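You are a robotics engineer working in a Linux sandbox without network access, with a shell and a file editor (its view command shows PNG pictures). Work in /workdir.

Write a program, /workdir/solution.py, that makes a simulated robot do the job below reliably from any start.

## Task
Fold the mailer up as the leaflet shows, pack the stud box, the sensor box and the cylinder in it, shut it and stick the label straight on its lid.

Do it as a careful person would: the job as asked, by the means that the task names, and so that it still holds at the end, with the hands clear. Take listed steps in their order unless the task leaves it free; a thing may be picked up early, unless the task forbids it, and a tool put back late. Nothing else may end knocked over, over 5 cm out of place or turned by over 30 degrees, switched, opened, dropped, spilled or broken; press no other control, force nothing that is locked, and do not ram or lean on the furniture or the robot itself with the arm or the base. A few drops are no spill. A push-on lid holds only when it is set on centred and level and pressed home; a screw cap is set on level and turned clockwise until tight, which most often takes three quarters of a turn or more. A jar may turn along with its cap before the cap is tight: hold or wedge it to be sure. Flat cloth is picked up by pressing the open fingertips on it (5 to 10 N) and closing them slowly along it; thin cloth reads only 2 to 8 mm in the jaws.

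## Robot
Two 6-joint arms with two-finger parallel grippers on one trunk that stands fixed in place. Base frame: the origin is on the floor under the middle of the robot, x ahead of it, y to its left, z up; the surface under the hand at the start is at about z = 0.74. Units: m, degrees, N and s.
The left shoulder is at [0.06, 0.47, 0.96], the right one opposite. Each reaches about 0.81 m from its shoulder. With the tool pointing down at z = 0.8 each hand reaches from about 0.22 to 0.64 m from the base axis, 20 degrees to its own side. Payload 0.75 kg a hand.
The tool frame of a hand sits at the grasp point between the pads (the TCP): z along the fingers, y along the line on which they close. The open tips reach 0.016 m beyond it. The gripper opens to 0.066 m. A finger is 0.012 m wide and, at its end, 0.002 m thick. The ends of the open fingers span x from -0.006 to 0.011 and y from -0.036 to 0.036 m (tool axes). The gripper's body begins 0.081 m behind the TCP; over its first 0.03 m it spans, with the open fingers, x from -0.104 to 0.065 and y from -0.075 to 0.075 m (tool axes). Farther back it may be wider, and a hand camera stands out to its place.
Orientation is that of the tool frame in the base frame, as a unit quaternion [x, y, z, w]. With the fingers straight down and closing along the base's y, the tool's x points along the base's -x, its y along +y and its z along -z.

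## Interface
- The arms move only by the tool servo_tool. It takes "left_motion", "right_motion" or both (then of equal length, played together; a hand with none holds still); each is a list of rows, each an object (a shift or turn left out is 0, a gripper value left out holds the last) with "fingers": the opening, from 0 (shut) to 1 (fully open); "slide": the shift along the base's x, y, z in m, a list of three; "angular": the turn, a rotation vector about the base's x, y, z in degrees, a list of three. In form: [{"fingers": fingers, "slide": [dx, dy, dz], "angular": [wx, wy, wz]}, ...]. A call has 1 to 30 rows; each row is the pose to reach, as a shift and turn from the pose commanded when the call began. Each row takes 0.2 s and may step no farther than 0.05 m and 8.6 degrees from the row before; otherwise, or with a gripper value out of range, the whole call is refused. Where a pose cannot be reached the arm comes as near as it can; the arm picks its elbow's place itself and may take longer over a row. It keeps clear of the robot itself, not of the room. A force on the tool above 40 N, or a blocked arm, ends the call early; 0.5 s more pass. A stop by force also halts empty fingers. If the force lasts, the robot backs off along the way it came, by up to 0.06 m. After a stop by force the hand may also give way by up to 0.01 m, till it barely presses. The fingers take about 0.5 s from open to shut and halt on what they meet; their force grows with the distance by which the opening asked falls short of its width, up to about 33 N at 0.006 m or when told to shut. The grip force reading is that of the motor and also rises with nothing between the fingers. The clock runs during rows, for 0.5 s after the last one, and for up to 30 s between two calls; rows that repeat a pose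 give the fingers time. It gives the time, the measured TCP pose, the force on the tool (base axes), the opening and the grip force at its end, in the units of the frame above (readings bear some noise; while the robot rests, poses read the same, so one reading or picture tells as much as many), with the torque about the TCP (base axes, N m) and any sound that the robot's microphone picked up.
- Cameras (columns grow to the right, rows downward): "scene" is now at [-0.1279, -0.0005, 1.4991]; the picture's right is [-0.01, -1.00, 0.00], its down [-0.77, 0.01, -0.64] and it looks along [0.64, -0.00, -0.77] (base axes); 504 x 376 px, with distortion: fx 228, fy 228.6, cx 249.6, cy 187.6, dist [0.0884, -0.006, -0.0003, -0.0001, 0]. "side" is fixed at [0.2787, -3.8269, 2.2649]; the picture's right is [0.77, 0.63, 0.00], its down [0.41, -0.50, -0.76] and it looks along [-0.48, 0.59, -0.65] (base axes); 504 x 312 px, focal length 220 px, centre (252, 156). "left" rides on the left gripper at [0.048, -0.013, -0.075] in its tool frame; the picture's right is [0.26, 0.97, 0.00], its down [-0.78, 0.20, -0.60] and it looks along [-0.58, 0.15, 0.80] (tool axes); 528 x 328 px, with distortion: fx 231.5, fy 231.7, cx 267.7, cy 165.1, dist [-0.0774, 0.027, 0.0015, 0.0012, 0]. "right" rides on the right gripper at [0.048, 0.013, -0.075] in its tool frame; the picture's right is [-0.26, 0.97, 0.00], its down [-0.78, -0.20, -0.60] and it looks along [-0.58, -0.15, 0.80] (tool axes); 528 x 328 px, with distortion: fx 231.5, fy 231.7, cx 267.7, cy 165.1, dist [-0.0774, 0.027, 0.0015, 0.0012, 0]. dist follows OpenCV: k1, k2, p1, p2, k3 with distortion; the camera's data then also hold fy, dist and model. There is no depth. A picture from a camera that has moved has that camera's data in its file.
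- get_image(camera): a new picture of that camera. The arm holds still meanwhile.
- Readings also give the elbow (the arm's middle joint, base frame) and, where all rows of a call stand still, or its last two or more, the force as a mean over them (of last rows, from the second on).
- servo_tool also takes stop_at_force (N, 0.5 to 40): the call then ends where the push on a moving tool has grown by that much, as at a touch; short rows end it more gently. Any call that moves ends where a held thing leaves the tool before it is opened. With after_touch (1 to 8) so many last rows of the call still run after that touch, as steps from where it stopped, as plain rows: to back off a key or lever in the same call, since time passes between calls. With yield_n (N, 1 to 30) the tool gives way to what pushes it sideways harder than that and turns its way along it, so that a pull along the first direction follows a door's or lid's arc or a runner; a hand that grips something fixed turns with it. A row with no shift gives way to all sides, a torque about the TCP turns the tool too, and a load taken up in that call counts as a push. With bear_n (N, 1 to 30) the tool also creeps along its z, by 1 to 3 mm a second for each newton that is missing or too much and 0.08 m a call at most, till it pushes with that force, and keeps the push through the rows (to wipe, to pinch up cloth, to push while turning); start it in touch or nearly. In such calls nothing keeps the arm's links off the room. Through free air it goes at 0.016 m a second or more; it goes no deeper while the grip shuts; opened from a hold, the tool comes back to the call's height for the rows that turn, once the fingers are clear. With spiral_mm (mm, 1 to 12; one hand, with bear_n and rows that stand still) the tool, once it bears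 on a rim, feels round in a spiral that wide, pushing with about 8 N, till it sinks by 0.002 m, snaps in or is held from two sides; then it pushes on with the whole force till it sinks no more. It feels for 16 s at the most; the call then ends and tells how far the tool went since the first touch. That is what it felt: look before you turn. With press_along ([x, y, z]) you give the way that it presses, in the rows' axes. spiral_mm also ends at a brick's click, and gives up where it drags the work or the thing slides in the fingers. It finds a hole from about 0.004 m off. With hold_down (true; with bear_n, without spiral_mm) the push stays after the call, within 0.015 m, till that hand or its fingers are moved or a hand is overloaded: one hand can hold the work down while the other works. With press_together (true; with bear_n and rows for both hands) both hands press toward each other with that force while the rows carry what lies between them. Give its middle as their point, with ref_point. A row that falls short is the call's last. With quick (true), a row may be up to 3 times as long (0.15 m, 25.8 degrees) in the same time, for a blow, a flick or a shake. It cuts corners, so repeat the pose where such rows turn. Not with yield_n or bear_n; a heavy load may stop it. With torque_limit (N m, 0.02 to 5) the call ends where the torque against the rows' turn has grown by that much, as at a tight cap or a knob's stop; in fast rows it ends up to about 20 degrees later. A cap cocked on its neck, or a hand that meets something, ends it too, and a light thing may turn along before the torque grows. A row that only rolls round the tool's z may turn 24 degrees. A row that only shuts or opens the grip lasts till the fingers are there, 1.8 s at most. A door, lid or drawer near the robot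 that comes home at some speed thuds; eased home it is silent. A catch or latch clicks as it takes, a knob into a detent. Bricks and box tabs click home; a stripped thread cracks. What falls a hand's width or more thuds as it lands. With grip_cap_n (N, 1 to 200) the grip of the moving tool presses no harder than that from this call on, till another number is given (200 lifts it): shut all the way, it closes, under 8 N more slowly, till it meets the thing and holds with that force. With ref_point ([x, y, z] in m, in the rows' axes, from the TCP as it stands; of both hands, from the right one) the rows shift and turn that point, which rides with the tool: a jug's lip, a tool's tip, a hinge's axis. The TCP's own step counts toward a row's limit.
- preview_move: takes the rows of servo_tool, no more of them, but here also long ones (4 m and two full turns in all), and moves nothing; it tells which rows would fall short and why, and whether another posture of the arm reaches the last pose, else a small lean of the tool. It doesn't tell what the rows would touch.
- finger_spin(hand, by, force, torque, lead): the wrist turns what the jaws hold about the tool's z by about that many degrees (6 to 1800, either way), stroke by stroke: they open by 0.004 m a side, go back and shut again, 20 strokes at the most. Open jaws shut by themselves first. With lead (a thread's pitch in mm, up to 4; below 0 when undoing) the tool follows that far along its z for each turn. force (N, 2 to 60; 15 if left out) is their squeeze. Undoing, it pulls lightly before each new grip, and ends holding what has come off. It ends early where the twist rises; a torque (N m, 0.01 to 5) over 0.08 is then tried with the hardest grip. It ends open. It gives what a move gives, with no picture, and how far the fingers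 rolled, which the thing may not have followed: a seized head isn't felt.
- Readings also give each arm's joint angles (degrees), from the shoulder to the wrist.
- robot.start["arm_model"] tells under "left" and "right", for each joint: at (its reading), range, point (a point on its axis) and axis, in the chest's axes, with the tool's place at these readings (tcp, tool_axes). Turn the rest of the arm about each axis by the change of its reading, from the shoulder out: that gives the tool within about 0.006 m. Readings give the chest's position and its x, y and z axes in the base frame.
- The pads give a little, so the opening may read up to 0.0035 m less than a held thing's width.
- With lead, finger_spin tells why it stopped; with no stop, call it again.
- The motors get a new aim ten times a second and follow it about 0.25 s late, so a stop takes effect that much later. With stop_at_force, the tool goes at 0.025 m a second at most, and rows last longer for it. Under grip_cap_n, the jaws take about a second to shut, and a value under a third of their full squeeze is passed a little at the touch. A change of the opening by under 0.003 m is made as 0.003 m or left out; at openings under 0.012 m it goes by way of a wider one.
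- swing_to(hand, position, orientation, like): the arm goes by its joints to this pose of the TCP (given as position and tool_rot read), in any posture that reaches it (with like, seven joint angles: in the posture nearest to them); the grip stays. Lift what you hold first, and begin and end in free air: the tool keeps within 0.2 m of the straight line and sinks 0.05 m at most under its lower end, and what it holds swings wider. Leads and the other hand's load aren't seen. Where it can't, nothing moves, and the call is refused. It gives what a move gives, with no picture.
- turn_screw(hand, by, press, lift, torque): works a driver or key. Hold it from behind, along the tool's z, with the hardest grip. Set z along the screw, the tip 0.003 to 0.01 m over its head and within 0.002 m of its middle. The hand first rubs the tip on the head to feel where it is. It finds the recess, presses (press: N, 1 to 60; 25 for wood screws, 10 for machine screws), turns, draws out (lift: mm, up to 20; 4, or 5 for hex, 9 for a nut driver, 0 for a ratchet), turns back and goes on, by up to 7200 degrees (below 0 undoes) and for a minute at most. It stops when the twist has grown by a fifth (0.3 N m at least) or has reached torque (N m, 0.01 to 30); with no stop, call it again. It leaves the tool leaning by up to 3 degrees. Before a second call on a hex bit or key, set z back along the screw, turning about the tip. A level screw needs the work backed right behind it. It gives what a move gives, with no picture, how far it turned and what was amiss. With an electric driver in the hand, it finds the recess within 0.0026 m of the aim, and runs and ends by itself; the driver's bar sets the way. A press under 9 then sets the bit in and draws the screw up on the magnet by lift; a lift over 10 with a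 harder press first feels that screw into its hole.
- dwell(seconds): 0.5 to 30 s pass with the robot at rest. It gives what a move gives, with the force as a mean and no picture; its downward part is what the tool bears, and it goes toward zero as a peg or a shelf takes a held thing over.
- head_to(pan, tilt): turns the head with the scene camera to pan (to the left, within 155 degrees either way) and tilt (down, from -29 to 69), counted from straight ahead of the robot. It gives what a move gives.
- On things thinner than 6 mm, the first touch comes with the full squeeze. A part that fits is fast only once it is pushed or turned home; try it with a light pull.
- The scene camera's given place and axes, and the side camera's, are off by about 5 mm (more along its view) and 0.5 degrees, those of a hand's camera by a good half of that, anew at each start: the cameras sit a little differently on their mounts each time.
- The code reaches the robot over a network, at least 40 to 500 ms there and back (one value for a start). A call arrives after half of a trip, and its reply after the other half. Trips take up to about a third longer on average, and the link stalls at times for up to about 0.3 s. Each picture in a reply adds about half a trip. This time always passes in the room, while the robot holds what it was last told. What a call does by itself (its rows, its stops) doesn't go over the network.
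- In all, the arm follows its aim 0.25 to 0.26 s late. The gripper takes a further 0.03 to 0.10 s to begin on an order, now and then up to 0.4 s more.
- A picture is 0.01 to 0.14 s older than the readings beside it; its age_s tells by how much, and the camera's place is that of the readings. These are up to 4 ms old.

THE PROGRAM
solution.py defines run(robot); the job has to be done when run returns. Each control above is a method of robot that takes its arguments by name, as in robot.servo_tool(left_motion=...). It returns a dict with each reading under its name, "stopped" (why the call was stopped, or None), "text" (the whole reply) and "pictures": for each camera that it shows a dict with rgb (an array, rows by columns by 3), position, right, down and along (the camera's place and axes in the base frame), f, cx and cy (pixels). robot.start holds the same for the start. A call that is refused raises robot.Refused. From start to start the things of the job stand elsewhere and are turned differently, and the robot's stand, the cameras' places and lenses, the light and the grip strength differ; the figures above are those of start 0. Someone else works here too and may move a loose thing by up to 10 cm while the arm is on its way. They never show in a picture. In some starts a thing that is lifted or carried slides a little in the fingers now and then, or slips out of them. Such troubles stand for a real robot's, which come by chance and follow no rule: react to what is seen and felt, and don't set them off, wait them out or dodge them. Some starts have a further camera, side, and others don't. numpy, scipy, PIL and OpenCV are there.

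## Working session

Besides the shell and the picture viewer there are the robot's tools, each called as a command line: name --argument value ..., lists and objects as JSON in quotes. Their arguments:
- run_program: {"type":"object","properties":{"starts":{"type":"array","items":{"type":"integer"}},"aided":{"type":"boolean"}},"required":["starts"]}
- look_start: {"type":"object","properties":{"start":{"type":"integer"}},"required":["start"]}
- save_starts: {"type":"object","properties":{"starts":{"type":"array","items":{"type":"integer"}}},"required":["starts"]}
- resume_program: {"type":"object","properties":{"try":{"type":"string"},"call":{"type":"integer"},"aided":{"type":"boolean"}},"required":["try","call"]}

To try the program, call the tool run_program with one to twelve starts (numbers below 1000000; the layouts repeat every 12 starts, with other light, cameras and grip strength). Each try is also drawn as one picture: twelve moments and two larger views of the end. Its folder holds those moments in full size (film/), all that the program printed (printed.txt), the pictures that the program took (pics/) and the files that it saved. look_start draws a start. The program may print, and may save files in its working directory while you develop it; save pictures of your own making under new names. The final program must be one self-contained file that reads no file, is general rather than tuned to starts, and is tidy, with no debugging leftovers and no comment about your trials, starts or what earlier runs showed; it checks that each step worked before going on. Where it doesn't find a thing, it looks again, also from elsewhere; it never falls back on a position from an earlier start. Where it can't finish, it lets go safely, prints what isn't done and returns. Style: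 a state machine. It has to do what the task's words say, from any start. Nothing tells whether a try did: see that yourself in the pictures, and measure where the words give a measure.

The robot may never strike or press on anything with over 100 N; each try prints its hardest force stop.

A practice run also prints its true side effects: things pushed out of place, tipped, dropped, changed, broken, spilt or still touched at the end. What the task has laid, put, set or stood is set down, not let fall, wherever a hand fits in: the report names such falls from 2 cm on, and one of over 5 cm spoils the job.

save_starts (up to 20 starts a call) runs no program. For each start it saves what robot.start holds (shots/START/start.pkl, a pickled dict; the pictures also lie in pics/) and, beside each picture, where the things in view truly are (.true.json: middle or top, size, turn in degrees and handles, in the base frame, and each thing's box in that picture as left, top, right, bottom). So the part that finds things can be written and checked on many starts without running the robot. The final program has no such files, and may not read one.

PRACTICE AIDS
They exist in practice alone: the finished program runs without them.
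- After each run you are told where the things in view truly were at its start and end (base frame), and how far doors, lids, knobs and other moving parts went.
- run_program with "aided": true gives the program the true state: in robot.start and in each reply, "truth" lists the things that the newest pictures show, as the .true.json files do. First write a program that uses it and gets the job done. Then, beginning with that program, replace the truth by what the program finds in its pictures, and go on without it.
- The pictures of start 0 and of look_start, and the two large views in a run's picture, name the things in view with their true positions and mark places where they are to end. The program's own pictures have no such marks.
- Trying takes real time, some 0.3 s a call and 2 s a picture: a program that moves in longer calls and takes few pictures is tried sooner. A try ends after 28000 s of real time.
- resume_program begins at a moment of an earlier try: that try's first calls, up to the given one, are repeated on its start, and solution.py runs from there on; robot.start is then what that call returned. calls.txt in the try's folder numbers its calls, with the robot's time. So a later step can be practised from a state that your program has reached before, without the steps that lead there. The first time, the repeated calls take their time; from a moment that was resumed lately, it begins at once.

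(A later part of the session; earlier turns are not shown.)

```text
truly, at the start (base frame, m): mailer middle [0.34, 0.113, 0.741], turned -105.0 degrees; stud box middle [0.487, 0.424, 0.749], turned -35.0 degrees; mailer inside top [0.343, 0.112, 0.743], turned -105.0 degrees; sensor box middle [0.281, 0.397, 0.748], turned -134.0 degrees; cylinder middle [0.52, 0.246, 0.748], turned -135.0 degrees; label middle [0.311, -0.325, 0.815], turned -88.0 degrees; mailer left inner wall middle [0.392, 0.305, 0.741], turned to 0.0 degrees (shut 90.0, open 0.0); mailer left wall top middle [0.383, 0.272, 0.741], turned to 0.0 degrees (shut 90.0, open 0.0); mailer right wall top middle [0.296, -0.046, 0.741], turned to 0.0 degrees (shut 90.0, open 0.0); mailer left front ear middle [0.288, 0.252, 0.741], turned to -0.0 degrees (shut 90.0, open 0.0); mailer left outer wall middle [0.374, 0.238, 0.741], turned to -0.0 degrees (shut 90.0, open 0.0); mailer right outer wall middle [0.305, -0.012, 0.741], turned to -0.0 degrees (shut 90.0, open 0.0); mailer right inner wall middle [0.287, -0.079, 0.741], turned to 0.0 degrees (shut 90.0, open 0.0); mailer right front ear middle [0.224, 0.02, 0.741], turned to -0.0 degrees (shut 90.0, open 0.0); mailer right back ear middle [0.392, -0.025, 0.741], turned to 0.0 degrees (shut 90.0, open 0.0); mailer left back ear middle [0.455, 0.206, 0.741], turned to 0.0 degrees (shut 90.0, open 0.0)
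truly, at the end (base frame, m): mailer middle [0.353, 0.093, 0.741], turned -89.0 degrees; mailer inside top [0.357, 0.093, 0.743], turned -89.0 degrees; label middle [0.35, 0.068, 0.804], turned -89.0 degrees; label feeder middle [0.356, -0.323, 0.777], turned -88.0 degrees; mailer left wall top middle [0.351, 0.188, 0.805], turned to 85.9 degrees (shut 90.0, open 0.0); mailer left outer wall middle [0.351, 0.191, 0.773], turned to 89.6 degrees (shut 90.0, open 0.0); mailer left lid wing middle [0.352, 0.177, 0.779], turned to 95.7 degrees (shut 90.0, open 0.0); orange sensor plug middle [0.531, -0.573, 0.765], turned -90.0 degrees; mailer lid middle [0.354, 0.093, 0.802], turned to 91.5 degrees (shut 90.0, open 0.0); mailer front wall middle [0.296, 0.091, 0.773], turned to 89.4 degrees (shut 90.0, open 0.0); mailer back wall middle [0.409, 0.094, 0.773], turned to 90.9 degrees (shut 90.0, open 0.0); orange sensor plug middle [0.531, -0.727, 0.765], turned -90.0 degrees
truly, parts that move: mailer left inner wall turns from 90 (shut) to 0 (open) degrees: 0 at the start, 0 to 110.5 on the way, 93.5 at the end; mailer left wall top turns from 90 (shut) to 0 (open) degrees: 0 at the start, -5.1 to 87.8 on the way, 85.9 at the end; mailer right wall top turns from 90 (shut) to 0 (open) degrees: 0 at the start, -3.7 to 99 on the way, 90.5 at the end; mailer left front ear turns from 90 (shut) to 0 (open) degrees: -0 at the start, -37.2 to 150.6 on the way, 89.5 at the end; mailer left outer wall turns from 90 (shut) to 0 (open) degrees: -0 at the start, -0 to 93.9 on the way, 89.6 at the end; mailer right outer wall turns from 90 (shut) to 0 (open) degrees: -0 at the start, -0 to 90.4 on the way, 89.6 at the end; mailer right inner wall turns from 90 (shut) to 0 (open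) degrees: 0 at the start, 0 to 109 on the way, 88.8 at the end; mailer right front ear turns from 90 (shut) to 0 (open) degrees: -0 at the start, -37.2 to 150.2 on the way, 89.5 at the end
press label@586 finish@628 done@641 t=1200 real=1914

start 154: the program ran to its end; ended at 1270 s after 667 calls; force stops 0; side effects: none; picture: runs/098_start154/film.png
truly, at the start (base frame, m): mailer middle [0.317, 0.01, 0.741], turned -98.0 degrees; stud box middle [0.335, 0.349, 0.749], turned -84.0 degrees; mailer inside top [0.321, 0.01, 0.743], turned -98.0 degrees; sensor box middle [0.548, 0.226, 0.748], turned 166.0 degrees; cylinder middle [0.428, 0.443, 0.748], turned 1.0 degrees; label middle [0.412, -0.266, 0.815], turned -126.0 degrees; mailer back wall middle [0.404, -0.002, 0.741], turned to -0.0 degrees (shut 90.0, open 0.0); mailer right back ear middle [0.386, -0.121, 0.741], turned to 0.0 degrees (shut 90.0, open 0.0); mailer right outer wall middle [0.299, -0.118, 0.741], turned to -0.0 degrees (shut 90.0, open 0.0); mailer right wall top middle [0.294, -0.153, 0.741], turned to 0.0 degrees (shut 90.0, open 0.0); mailer front wall middle [0.23, 0.023, 0.741], turned to 0.0 degrees (shut 90.0, open 0.0); mailer right front ear middle [0.214, -0.096, 0.741], turned to -0.0 degrees (shut 90.0, open 0.0); mailer right lid wing middle [0.474, -0.123, 0.741], turned to 0.0 degrees (shut 90.0, open 0.0); mailer right inner wall middle [0.289, -0.187, 0.741], turned to 0.0 degrees (shut 90.0, open 0.0); mailer lid middle [0.489, -0.014, 0.741], turned to -0.0 degrees (shut 90.0, open 0.0); mailer left back ear middle [0.419, 0.117, 0.741], turned to 0.0 degrees (shut 90.0, open 0.0)
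truly, at the end (base frame, m): label middle [0.339, 0.061, 0.804], turned -91.0 degrees; label feeder middle [0.449, -0.292, 0.777], turned -126.0 degrees; mailer left wall top middle [0.344, 0.177, 0.805], turned to 89.7 degrees (shut 90.0, open 0.0); mailer left outer wall middle [0.344, 0.181, 0.773], turned to 89.6 degrees (shut 90.0, open 0.0); mailer left inner wall middle [0.344, 0.173, 0.774], turned to 89.6 degrees (shut 90.0, open 0.0); mailer left lid wing middle [0.345, 0.167, 0.779], turned to 95.3 degrees (shut 90.0, open 0.0); orange sensor plug middle [0.531, -0.573, 0.765], turned -90.0 degrees; orange sensor plug middle [0.531, -0.627, 0.765], turned -90.0 degrees; mailer lid middle [0.343, 0.082, 0.802], turned to 91.5 degrees (shut 90.0, open 0.0); mailer front wall middle [0.286, 0.083, 0.773], turned to 89.4 degrees (shut 90.0, open 0.0); mailer back wall middle [0.398, 0.081, 0.773], turned to 90.9 degrees (shut 90.0, open 0.0)
truly, parts that move: mailer back wall turns from 90 (shut) to 0 (open) degrees: -0 at the start, -0 to 132.9 on the way, 90.9 at the end; mailer right back ear turns from 90 (shut) to 0 (open) degrees: 0 at the start, -25.2 to 140.5 on the way, 89.5 at the end; mailer right outer wall turns from 90 (shut) to 0 (open) degrees: -0 at the start, -0 to 90.4 on the way, 89.6 at the end; mailer right wall top turns from 90 (shut) to 0 (open) degrees: 0 at the start, -3.6 to 99 on the way, 89.8 at the end; mailer front wall turns from 90 (shut) to 0 (open) degrees: 0 at the start, 0 to 150.5 on the way, 89.4 at the end; mailer right front ear turns from 90 (shut) to 0 (open) degrees: -0 at the start, -36.4 to 152.3 on the way, 89.5 at the end; mailer right lid wing turns from 90 (shut) to 0 (open) degrees: 0 at the start, 0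 to 172 on the way, 95.4 at the end; mailer right inner wall turns from 90 (shut) to 0 (open) degrees: 0 at the start, -0.1 to 109.2 on the way, 89.5 at the end
press label@609 finish@655 done@667 t=1270 real=2048

start 155: the program ran to its end; ended at 1255 s after 734 calls; force stops 0; side effects: none; picture: runs/098_start155/film.png
truly, at the start (base frame, m): mailer middle [0.307, 0.045, 0.741], turned -88.0 degrees; stud box middle [0.276, 0.355, 0.749], turned -68.0 degrees; mailer inside top [0.311, 0.045, 0.743], turned -88.0 degrees; sensor box middle [0.373, 0.356, 0.748], turned -68.0 degrees; cylinder middle [0.478, 0.301, 0.748], turned -88.0 degrees; label middle [0.282, -0.276, 0.815], turned -82.0 degrees; mailer right back ear middle [0.397, -0.073, 0.741], turned to 0.0 degrees (shut 90.0, open 0.0); mailer right outer wall middle [0.311, -0.085, 0.741], turned to -0.0 degrees (shut 90.0, open 0.0); mailer right wall top middle [0.312, -0.12, 0.741], turned to 0.0 degrees (shut 90.0, open 0.0); mailer left inner wall middle [0.302, 0.244, 0.741], turned to 0.0 degrees (shut 90.0, open 0.0); mailer back wall middle [0.396, 0.047, 0.741], turned to -0.0 degrees (shut 90.0, open 0.0); mailer right inner wall middle [0.313, -0.154, 0.741], turned to 0.0 degrees (shut 90.0, open 0.0); mailer left wall top middle [0.303, 0.209, 0.741], turned to 0.0 degrees (shut 90.0, open 0.0); mailer right front ear middle [0.224, -0.078, 0.741], turned to -0.0 degrees (shut 90.0, open 0.0); mailer right lid wing middle [0.485, -0.061, 0.741], turned to 0.0 degrees (shut 90.0, open 0.0); mailer front wall middle [0.22, 0.042, 0.741], turned to 0.0 degrees (shut 90.0, open 0.0)
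truly, at the end (base frame, m): mailer middle [0.355, 0.072, 0.741], turned -88.0 degrees; mailer inside top [0.359, 0.072, 0.743], turned -88.0 degrees; sensor box middle [0.353, 0.122, 0.751], turned -176.0 degrees; cylinder middle [0.362, 0.01, 0.751], turned 3.0 degrees; label middle [0.354, 0.049, 0.804], turned -88.0 degrees; label feeder middle [0.327, -0.27, 0.777], turned -82.0 degrees; mailer left wall top middle [0.351, 0.167, 0.805], turned to 89.1 degrees (shut 90.0, open 0.0); mailer left front ear middle [0.32, 0.166, 0.772], turned to 89.5 degrees (shut 90.0, open 0.0); mailer left outer wall middle [0.351, 0.17, 0.773], turned to 89.6 degrees (shut 90.0, open 0.0); mailer left inner wall middle [0.352, 0.163, 0.774], turned to 90.2 degrees (shut 90.0, open 0.0); mailer left lid wing middle [0.353, 0.157, 0.779], turned to 94.9 degrees (shut 90.0, open 0.0); mailer left back ear middle [0.382, 0.168, 0.771], turned to 89.5 degrees (shut 90.0, open 0.0); orange sensor plug middle [0.531, -0.573, 0.765], turned -90.0 degrees; mailer lid middle [0.355, 0.072, 0.802], turned to 91.5 degrees (shut 90.0, open 0.0); mailer front wall middle [0.298, 0.07, 0.773], turned to 89.4 degrees (shut 90.0, open 0.0); mailer tuck flap middle [0.301, 0.07, 0.772], turned to 88.1 degrees (shut 90.0, open 0.0)
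truly, parts that move: mailer right back ear turns from 90 (shut) to 0 (open) degrees: 0 at the start, -27.8 to 136.7 on the way, 89.5 at the end; mailer right outer wall turns from 90 (shut) to 0 (open) degrees: -0 at the start, -0 to 90.4 on the way, 89.6 at the end; mailer right wall top turns from 90 (shut) to 0 (open) degrees: 0 at the start, -3.6 to 98.9 on the way, 90.5 at the end; mailer left inner wall turns from 90 (shut) to 0 (open) degrees: 0 at the start, 0 to 109.7 on the way, 90.2 at the end; mailer back wall turns from 90 (shut) to 0 (open) degrees: -0 at the start, -0 to 129.1 on the way, 90.9 at the end; mailer right inner wall turns from 90 (shut) to 0 (open) degrees: 0 at the start, 0 to 110.2 on the way, 88.9 at the end; mailer left wall top turns from 90 (shut) to 0 (open) degrees: 0 at the start, -2.9 to 98.5 on the way, 89.1 at the end; mailer right front ear turns from 90 (shut) to 0 (open) degrees: -0 at the start, -43.5 to 150.3 on the way, 89.5 at the end
@46 make room: a move was cut short (stopped in row 3 (left hand): the held thing left the tool; the commanded pos
@516 pack: a move was cut short (stopped in row 3 (left hand): the held thing left the tool; the commanded pose is 
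press label@684 finish@724 done@734 t=1254 real=2040
```

```bash
cd /workdir; ls; wc -l src/*.py
```

```text
build.sh
dev
mont.py
old
pics
runs
shots
solution.py
src
start0
    97 src/10_base.py
   286 src/20_arm.py
    48 src/25_box.py
   119 src/27_bench.py
   119 src/30_view.py
   176 src/33_shape.py
    81 src/37_cal.py
    15 src/40_survey.py
   134 src/45_eyes.py
   127 src/50_hand.py
   245 src/60_fold.py
    98 src/65_pack.py
   106 src/70_shut.py
    63 src/75_label.py
   646 src/90_job.py
     6 src/99_run.py
  2366 total
```

```bash
cd /workdir; cat src/60_fold.py
```

```text
# ---------------------------------------------------------------- folding the end walls

AHEAD = np.array([1.0, 0.0])
BACK_FOOT = np.array([56.5, 86, CARD / 2])        # points on the creases of the flat blank
LID_HINGE = np.array([119.5, 100, CARD / 2])
FRONT_FOOT = np.array([-56.5, -52, CARD / 2])


def strut(outward, angles, push, lift):
    """The loads with which a fingertip carries a caught edge round its crease."""
    return np.array([polar(NO_LOAD, outward, -push, a) + polar(NO_LOAD, outward, lift, a + 90) for a in angles])


def lift_lid(hand):
    """Catches the flat lid at its corner and bends it up, so that it stays clear of the bench."""
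    edge, outward, axes = np.array([218.5, 101]), unit([163, 58]), rot('z', 30) @ attitude(-90, 9, 12)
    at, angles = pad(axes, outward, 38), range(4, 77, 4)
    hand.lift_edge(edge, outward, axes, 38, [(polar(LID_HINGE, AHEAD, 97, a), rot('y', -0.2 * a) @ axes) for a in angles],
                   strut(AHEAD, angles, 8, 2) - [0, 2.5, 0])
    hand.go(*[(polar(LID_HINGE + [0, y, 0], AHEAD, r, a), rot('y', -15) @ axes) for r, a, y in ((99, 68, 1), (135, 68, 7))],
            at=at, load=[NO_LOAD] * 5)


def lid_axes(angle, steep=65, tilt=0):
    """Tool axes for a finger on either face of the lid, which stands at an angle to the bench."""
    return rot('y', -angle) @ rot('z', -steep) @ rot('x', tilt) @ pointing([0, -1, 0], [-1, 0, 0])


def at_lid(back, lid, x=204, y=86, lift=0, twist=0, **slant):
    return on_panel('lid', {'back': back, 'lid': lid}, x, y, lift), lid_axes(back + lid - twist, **slant)


def pinch_lid(hand, back, lid):
    """Slips one finger under the lifted lid's corner and takes that corner by its faces."""
    low, raised = {'steep': 35, 'tilt': np.interp(back + lid, [35, 70], [30, 10])}, max(back, 15)
    hand.travel(*at_lid(back, lid, 235, 165, 70, **low), 66)
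    hand.go(at_lid(back, lid, 230, 150, 10, **low), at_lid(back, lid, 205, 105, 10, **low),
            at_lid(raised - 7, 67 - raised, 205, 100, 25, steep=45, tilt=15), at_lid(raised, 77 - raised, 203, 86, 15))
    hand.grip(0, rows=5)


def raise_back_wall(hand):
    """Pulls the pinched lid taut and tips it back, so that the wall under it swings up and over."""
    hand.go(*[(polar(BACK_FOOT, AHEAD, radius, angle), lid_axes(slope)) for angle, radius, slope in
              ((62, 148, 72), (66, 162, 60), (69, 162, 48), (72, 159, 42), (76, 152, 40), (82, 140, 42))], speed=60)


def crease_back_wall(hand):
    """Bends the wall as far as its ears allow, so that it stays nearly upright."""
    hand.go(at_lid(138, -72), speed=80)
    hand.go(at_lid(150, -84), speed=80, load=[0, 0, -10])
    hand.hands.dwell(10)
    hand.go(at_lid(138, -78), speed=80, load=NO_LOAD)
    hand.go(at_lid(120, -68), at_lid(102, -54), at_lid(88, -44), speed=80)
    hand.grip(45)
    hand.go(at_lid(88, -44, 210, 170))


def lift_front_wall(hand):
    """Catches the rim of the flat front wall and bends it up, so that it stays clear of the bench."""
    axes, angles = attitude(-92, -10, 4), range(4, 85, 4)
    at = pad(axes, -AHEAD, 42)
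    hand.lift_edge([-119.5, -52], -AHEAD, axes, 42, [(polar(FRONT_FOOT, -AHEAD, 61, a), axes) for a in angles],
                   strut(-AHEAD, angles, 11, 3))
    hand.go(*[(polar(FRONT_FOOT, -AHEAD, r, a), axes) for r, a in ((61, 70), (62, 52), (74, 38), (90, 50))], at=at, load=[NO_LOAD] * 5)


def push_front_wall(hand):
    """Bends the lifted front wall as far as its ears allow, with a fingertip that goes round its crease."""
    def touch(radius, angle):
        axes = attitude(*[np.interp(angle, [20, 100], ends) for ends in ((-90, -70), (-11, -32), (12, 15))])
        opening = np.interp(angle, [40, 110], [62, 18])
        return polar(FRONT_FOOT - [0, 20, 0], -AHEAD, radius, angle) + axes @ (TIP - pad(axes, -AHEAD, opening)) / MM, axes, opening

    def sweep(*steps, push=0.0):
        hand.sweep(*[touch(*step) for step in steps], speed=80, load=strut(-AHEAD, [a for _, a in steps], 0, push))

    hand.travel(*touch(90, 45))
    sweep((90, 35), (76, 12), (60, 20))
    sweep(*[(55, a) for a in range(30, 135, 12)], push=2.5)
    sweep((55, 138), (55, 146), (55, 151), push=11)
    hand.hands.dwell(10)
    sweep((55, 140), (55, 120), (58, 90), (62, 60), (85, 60), (110, 70))


# ---------------------------------------------------------------- folding the side walls

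SIDE_FOOT = np.array([0, 98.2, CARD / 2])
SIDE_RIDGE = np.array([0, 168.1, CARD / 2])


def on_inner_wall(outer, rolled, depth):
    """A point on the far face of the left inner wall, `depth` from its crease; `rolled` is both upper creases' sum."""
    top = min(0.7 * rolled, 90)
    return on_panel('left inner', {'left outer': outer, 'left top': top, 'left inner': rolled - top}, 0, 168.1 + depth, -2)


def fold_ear(hand, end, wall, wall_pushed):
    """Bends an ear far inward with the shut fingers, so that it stays in."""
    s, name = (1 if end == 'back' else -1), 'left %s ear' % end

    def touch(angle):
        folds = {end: np.interp(angle, [-20, 50, 120], [wall, *wall_pushed]), name: angle}
        return (on_panel(name, folds, s * 90, 135, -5),
                attitude(-90, np.interp(angle, [60, 150], [0, -8 * s]), np.interp(angle, [0, 60], [30 + 5 * s, 35])))

    point, axes = touch(-42)
    hand.travel(point + [0, 35, 30], axes, 0)
    hand.go((point + [0, 22, 0], axes), (point, axes))
    hand.go(*[touch(a) for a in (-20, 0, 20, 40, 60, 75, 90, 105, 120, 130, 140, 152)], speed=80)
    hand.hands.dwell(3)
    point, axes = touch(65)
    hand.go(*[touch(a) for a in (130, 110, 90, 70)], (point + [0, 40, 25], axes), (point + [0, 45, 50], axes))


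def astride(lean=0):
    """Tool axes for a finger on either side of a side wall, with the wrist leaning outward and away from the lid."""
    return rot('y', -12) @ attitude(0, 0, lean)


def upright_end_wall(hand, end, wall, ear):
    """Takes an end wall by its folded ear and presses that ear down on the floor, which stands the wall upright."""
    s, name = (1 if end == 'back' else -1), 'left %s ear' % end

    def at_ear(wall, ear, rise=0):
        axes = rot('y', s * (90 - wall) - 13 * (1 + s)) @ DOWN
        return on_panel(name, {end: wall, name: ear}, s * 88, 128) - rise * axes[:, 2], axes

    hand.travel(*at_ear(wall, ear, 50), 36)
    hand.settle()
    hand.go(at_ear(wall, ear))
    hand.sweep((*at_ear(wall, 90), 0), speed=5)
    hand.grip(0)
    if hand.opening() < 1:
        raise Trouble('the %s ear could not be gripped' % end)
    hand.go(at_ear((wall + 91) / 2, 90), at_ear(91, 90), speed=20, load=[NO_LOAD, [0, 0, -10]])


def lift_inner_wall(hand):
    """Catches the rim of a flat inner wall and bends it up, so that it stays clear of the bench."""
    axes, centre, angles = attitude(0, 0, 11), SIDE_RIDGE - [0, 1.5, 0], range(4, 89, 4)
    at = pad(axes, OUTWARD, 42)
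    hand.lift_edge([0, 230], OUTWARD, axes, 42, [(polar(centre, OUTWARD, 60.5, a), axes) for a in angles],
                   strut(OUTWARD, angles, 8, 2))
    hand.go(*[(polar(centre, OUTWARD, r, a), axes) for r, a in ((61, 78), (62, 65), (66, 50), (85, 48))], at=at, load=[NO_LOAD] * 5)


def pinch_inner_wall(hand, angle):
    """Takes the lifted inner wall by its faces."""
    axes, point = astride(25), polar(SIDE_RIDGE, OUTWARD, 35, angle + 6)
    opening = 2 * (polar(SIDE_RIDGE, OUTWARD, 62, angle) - point) @ axes[:, 1] + 18
    hand.travel(point - 55 * axes[:, 2], axes, opening)
    hand.settle()
    hand.go((point, axes))
    hand.sweep((polar(SIDE_RIDGE, OUTWARD, 35, 65), axes, 0), speed=15)


def crease_side_wall(hand):
    """Stands the side up by the pinched inner wall, then clamps the top strip and bends the crease under it."""
    hand.go(*[(polar(polar(SIDE_FOOT, OUTWARD, 69, a), OUTWARD, 35, 65 + a / 3.6), astride(25 - a / 3.6))
              for a in range(10, 91, 10)], speed=70)
    hand.grip(0, cap=4)
    hand.go(([0, 98, 65], astride()), speed=40, load=[[0, 0, -6]] * 6)
    hand.relax()
    hand.grip(12)
    hand.go(([0, 98, 63.5], astride()), speed=20)
    hand.settle()
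    hand.grip(0)
    hand.go(*[(polar(SIDE_FOOT, OUTWARD, 63, a), astride(lean)) for a, lean in
              ((75, -3), (60, -6), (45, -9), (30, -12), (12, -15), (30, -12), (45, -9), (60, -6), (75, -3), (88, 0),
               (70, 5), (50, 10))], speed=70)
    hand.grip(44)
    hand.back_off(85)


def rolling(outer, rolled, depth, lean, opening=None):
    """One fingertip on the inner wall's far face; unless an opening is given, the other one backs the outer wall."""
    axes, inner, face = astride(lean), on_inner_wall(outer, rolled, depth), polar(NO_LOAD, OUTWARD, 1, outer - 90)
    opening = (4.5 - (inner - SIDE_FOOT) @ face) / (axes[:, 1] @ face) if opening is None else opening
    return inner + axes[:, 1] * opening / 2, axes, opening


def raise_side_wall(hand, outer, rolled):
    """Pushes a creased side up against the ears, and its top strip over them."""
    steps = ((45, 50, 16, 30, 20), (60, 54, 15, 30, 24), (75, 58, 14, 30, 30), (88, 64, 13, 30, 34), (90, 80, 13, 30, 32))
    if rolled > 75:
        steps = ((outer, rolled, 24, 60, 50), (outer, rolled, 24, 60), (outer / 2 + 45, rolled, 20, 46))
    point, axes, opening = rolling(*steps[0])
    hand.travel(point + [0, 45, 60], axes, opening)
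    hand.go((point + [0, 40, 0], axes))
    hand.sweep(*[rolling(*step) for step in steps], rolling(90, max(rolled, 95), 13, 30))


def ease_back_wall(hand):
    """Lets the held back wall lean out a little, so that the top strip can pass down inside it."""
    hand.relax()
    turn = rot('y', 5.5)
    hand.go((BACK_FOOT + turn @ (hand.where() - BACK_FOOT), turn @ hand.axes()), speed=10)


def roll_side_wall(hand):
    """Pushes the inner wall over and down, close to its crease so that the top strip turns as well."""
    hand.sweep(*[rolling(90, *step) for step in ((120, 14, 28), (135, 16, 22), (145, 26, 12), (150, 42, 0))], speed=30)


def squeeze_side_wall(hand):
    """Squeezes the double wall low down, which brings its tabs over their slots."""
    hand.sweep(([0, 83, 17], astride(), 36), speed=30)
    hand.sweep(([0, 95, 17], astride(), 0), speed=12)


def wipe_side_wall(hand):
    """Strokes the lightly held double wall downward, which draws its tabs into their slots."""
    hand.grip(30)
    hand.go(([0, 95, 28], astride()))
    hand.settle()
    hand.grip(0, rows=5)
    hand.grip(0, cap=6)
    hand.go(([0, 95, 8], astride()), speed=20, load=[0, 0, -10])
    hand.relax()


def leave_side_wall(hand):
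    hand.grip(30)
    hand.go(([0, 95, 85], astride()))


def seat_side_wall(hand, force=15):
    """From above the double wall: presses on its top, with the fingertips across it."""
    axes = attitude(-90, 0, -2)
    hand.go(([0, 93, 82], axes), opening=20)
    hand.settle()
    hand.go(([0, 93, 66], axes), speed=30)
    hand.press([0, 0, -force])
    hand.let_go([0, 0, 40])


def hold_side_wall(hand):
    """Takes a double wall by its faces."""
    hand.travel([0, 95, 100], astride(), 34)
    hand.go(([0, 95, 36], astride()))
    hand.settle()
    hand.grip(0, rows=5)
```

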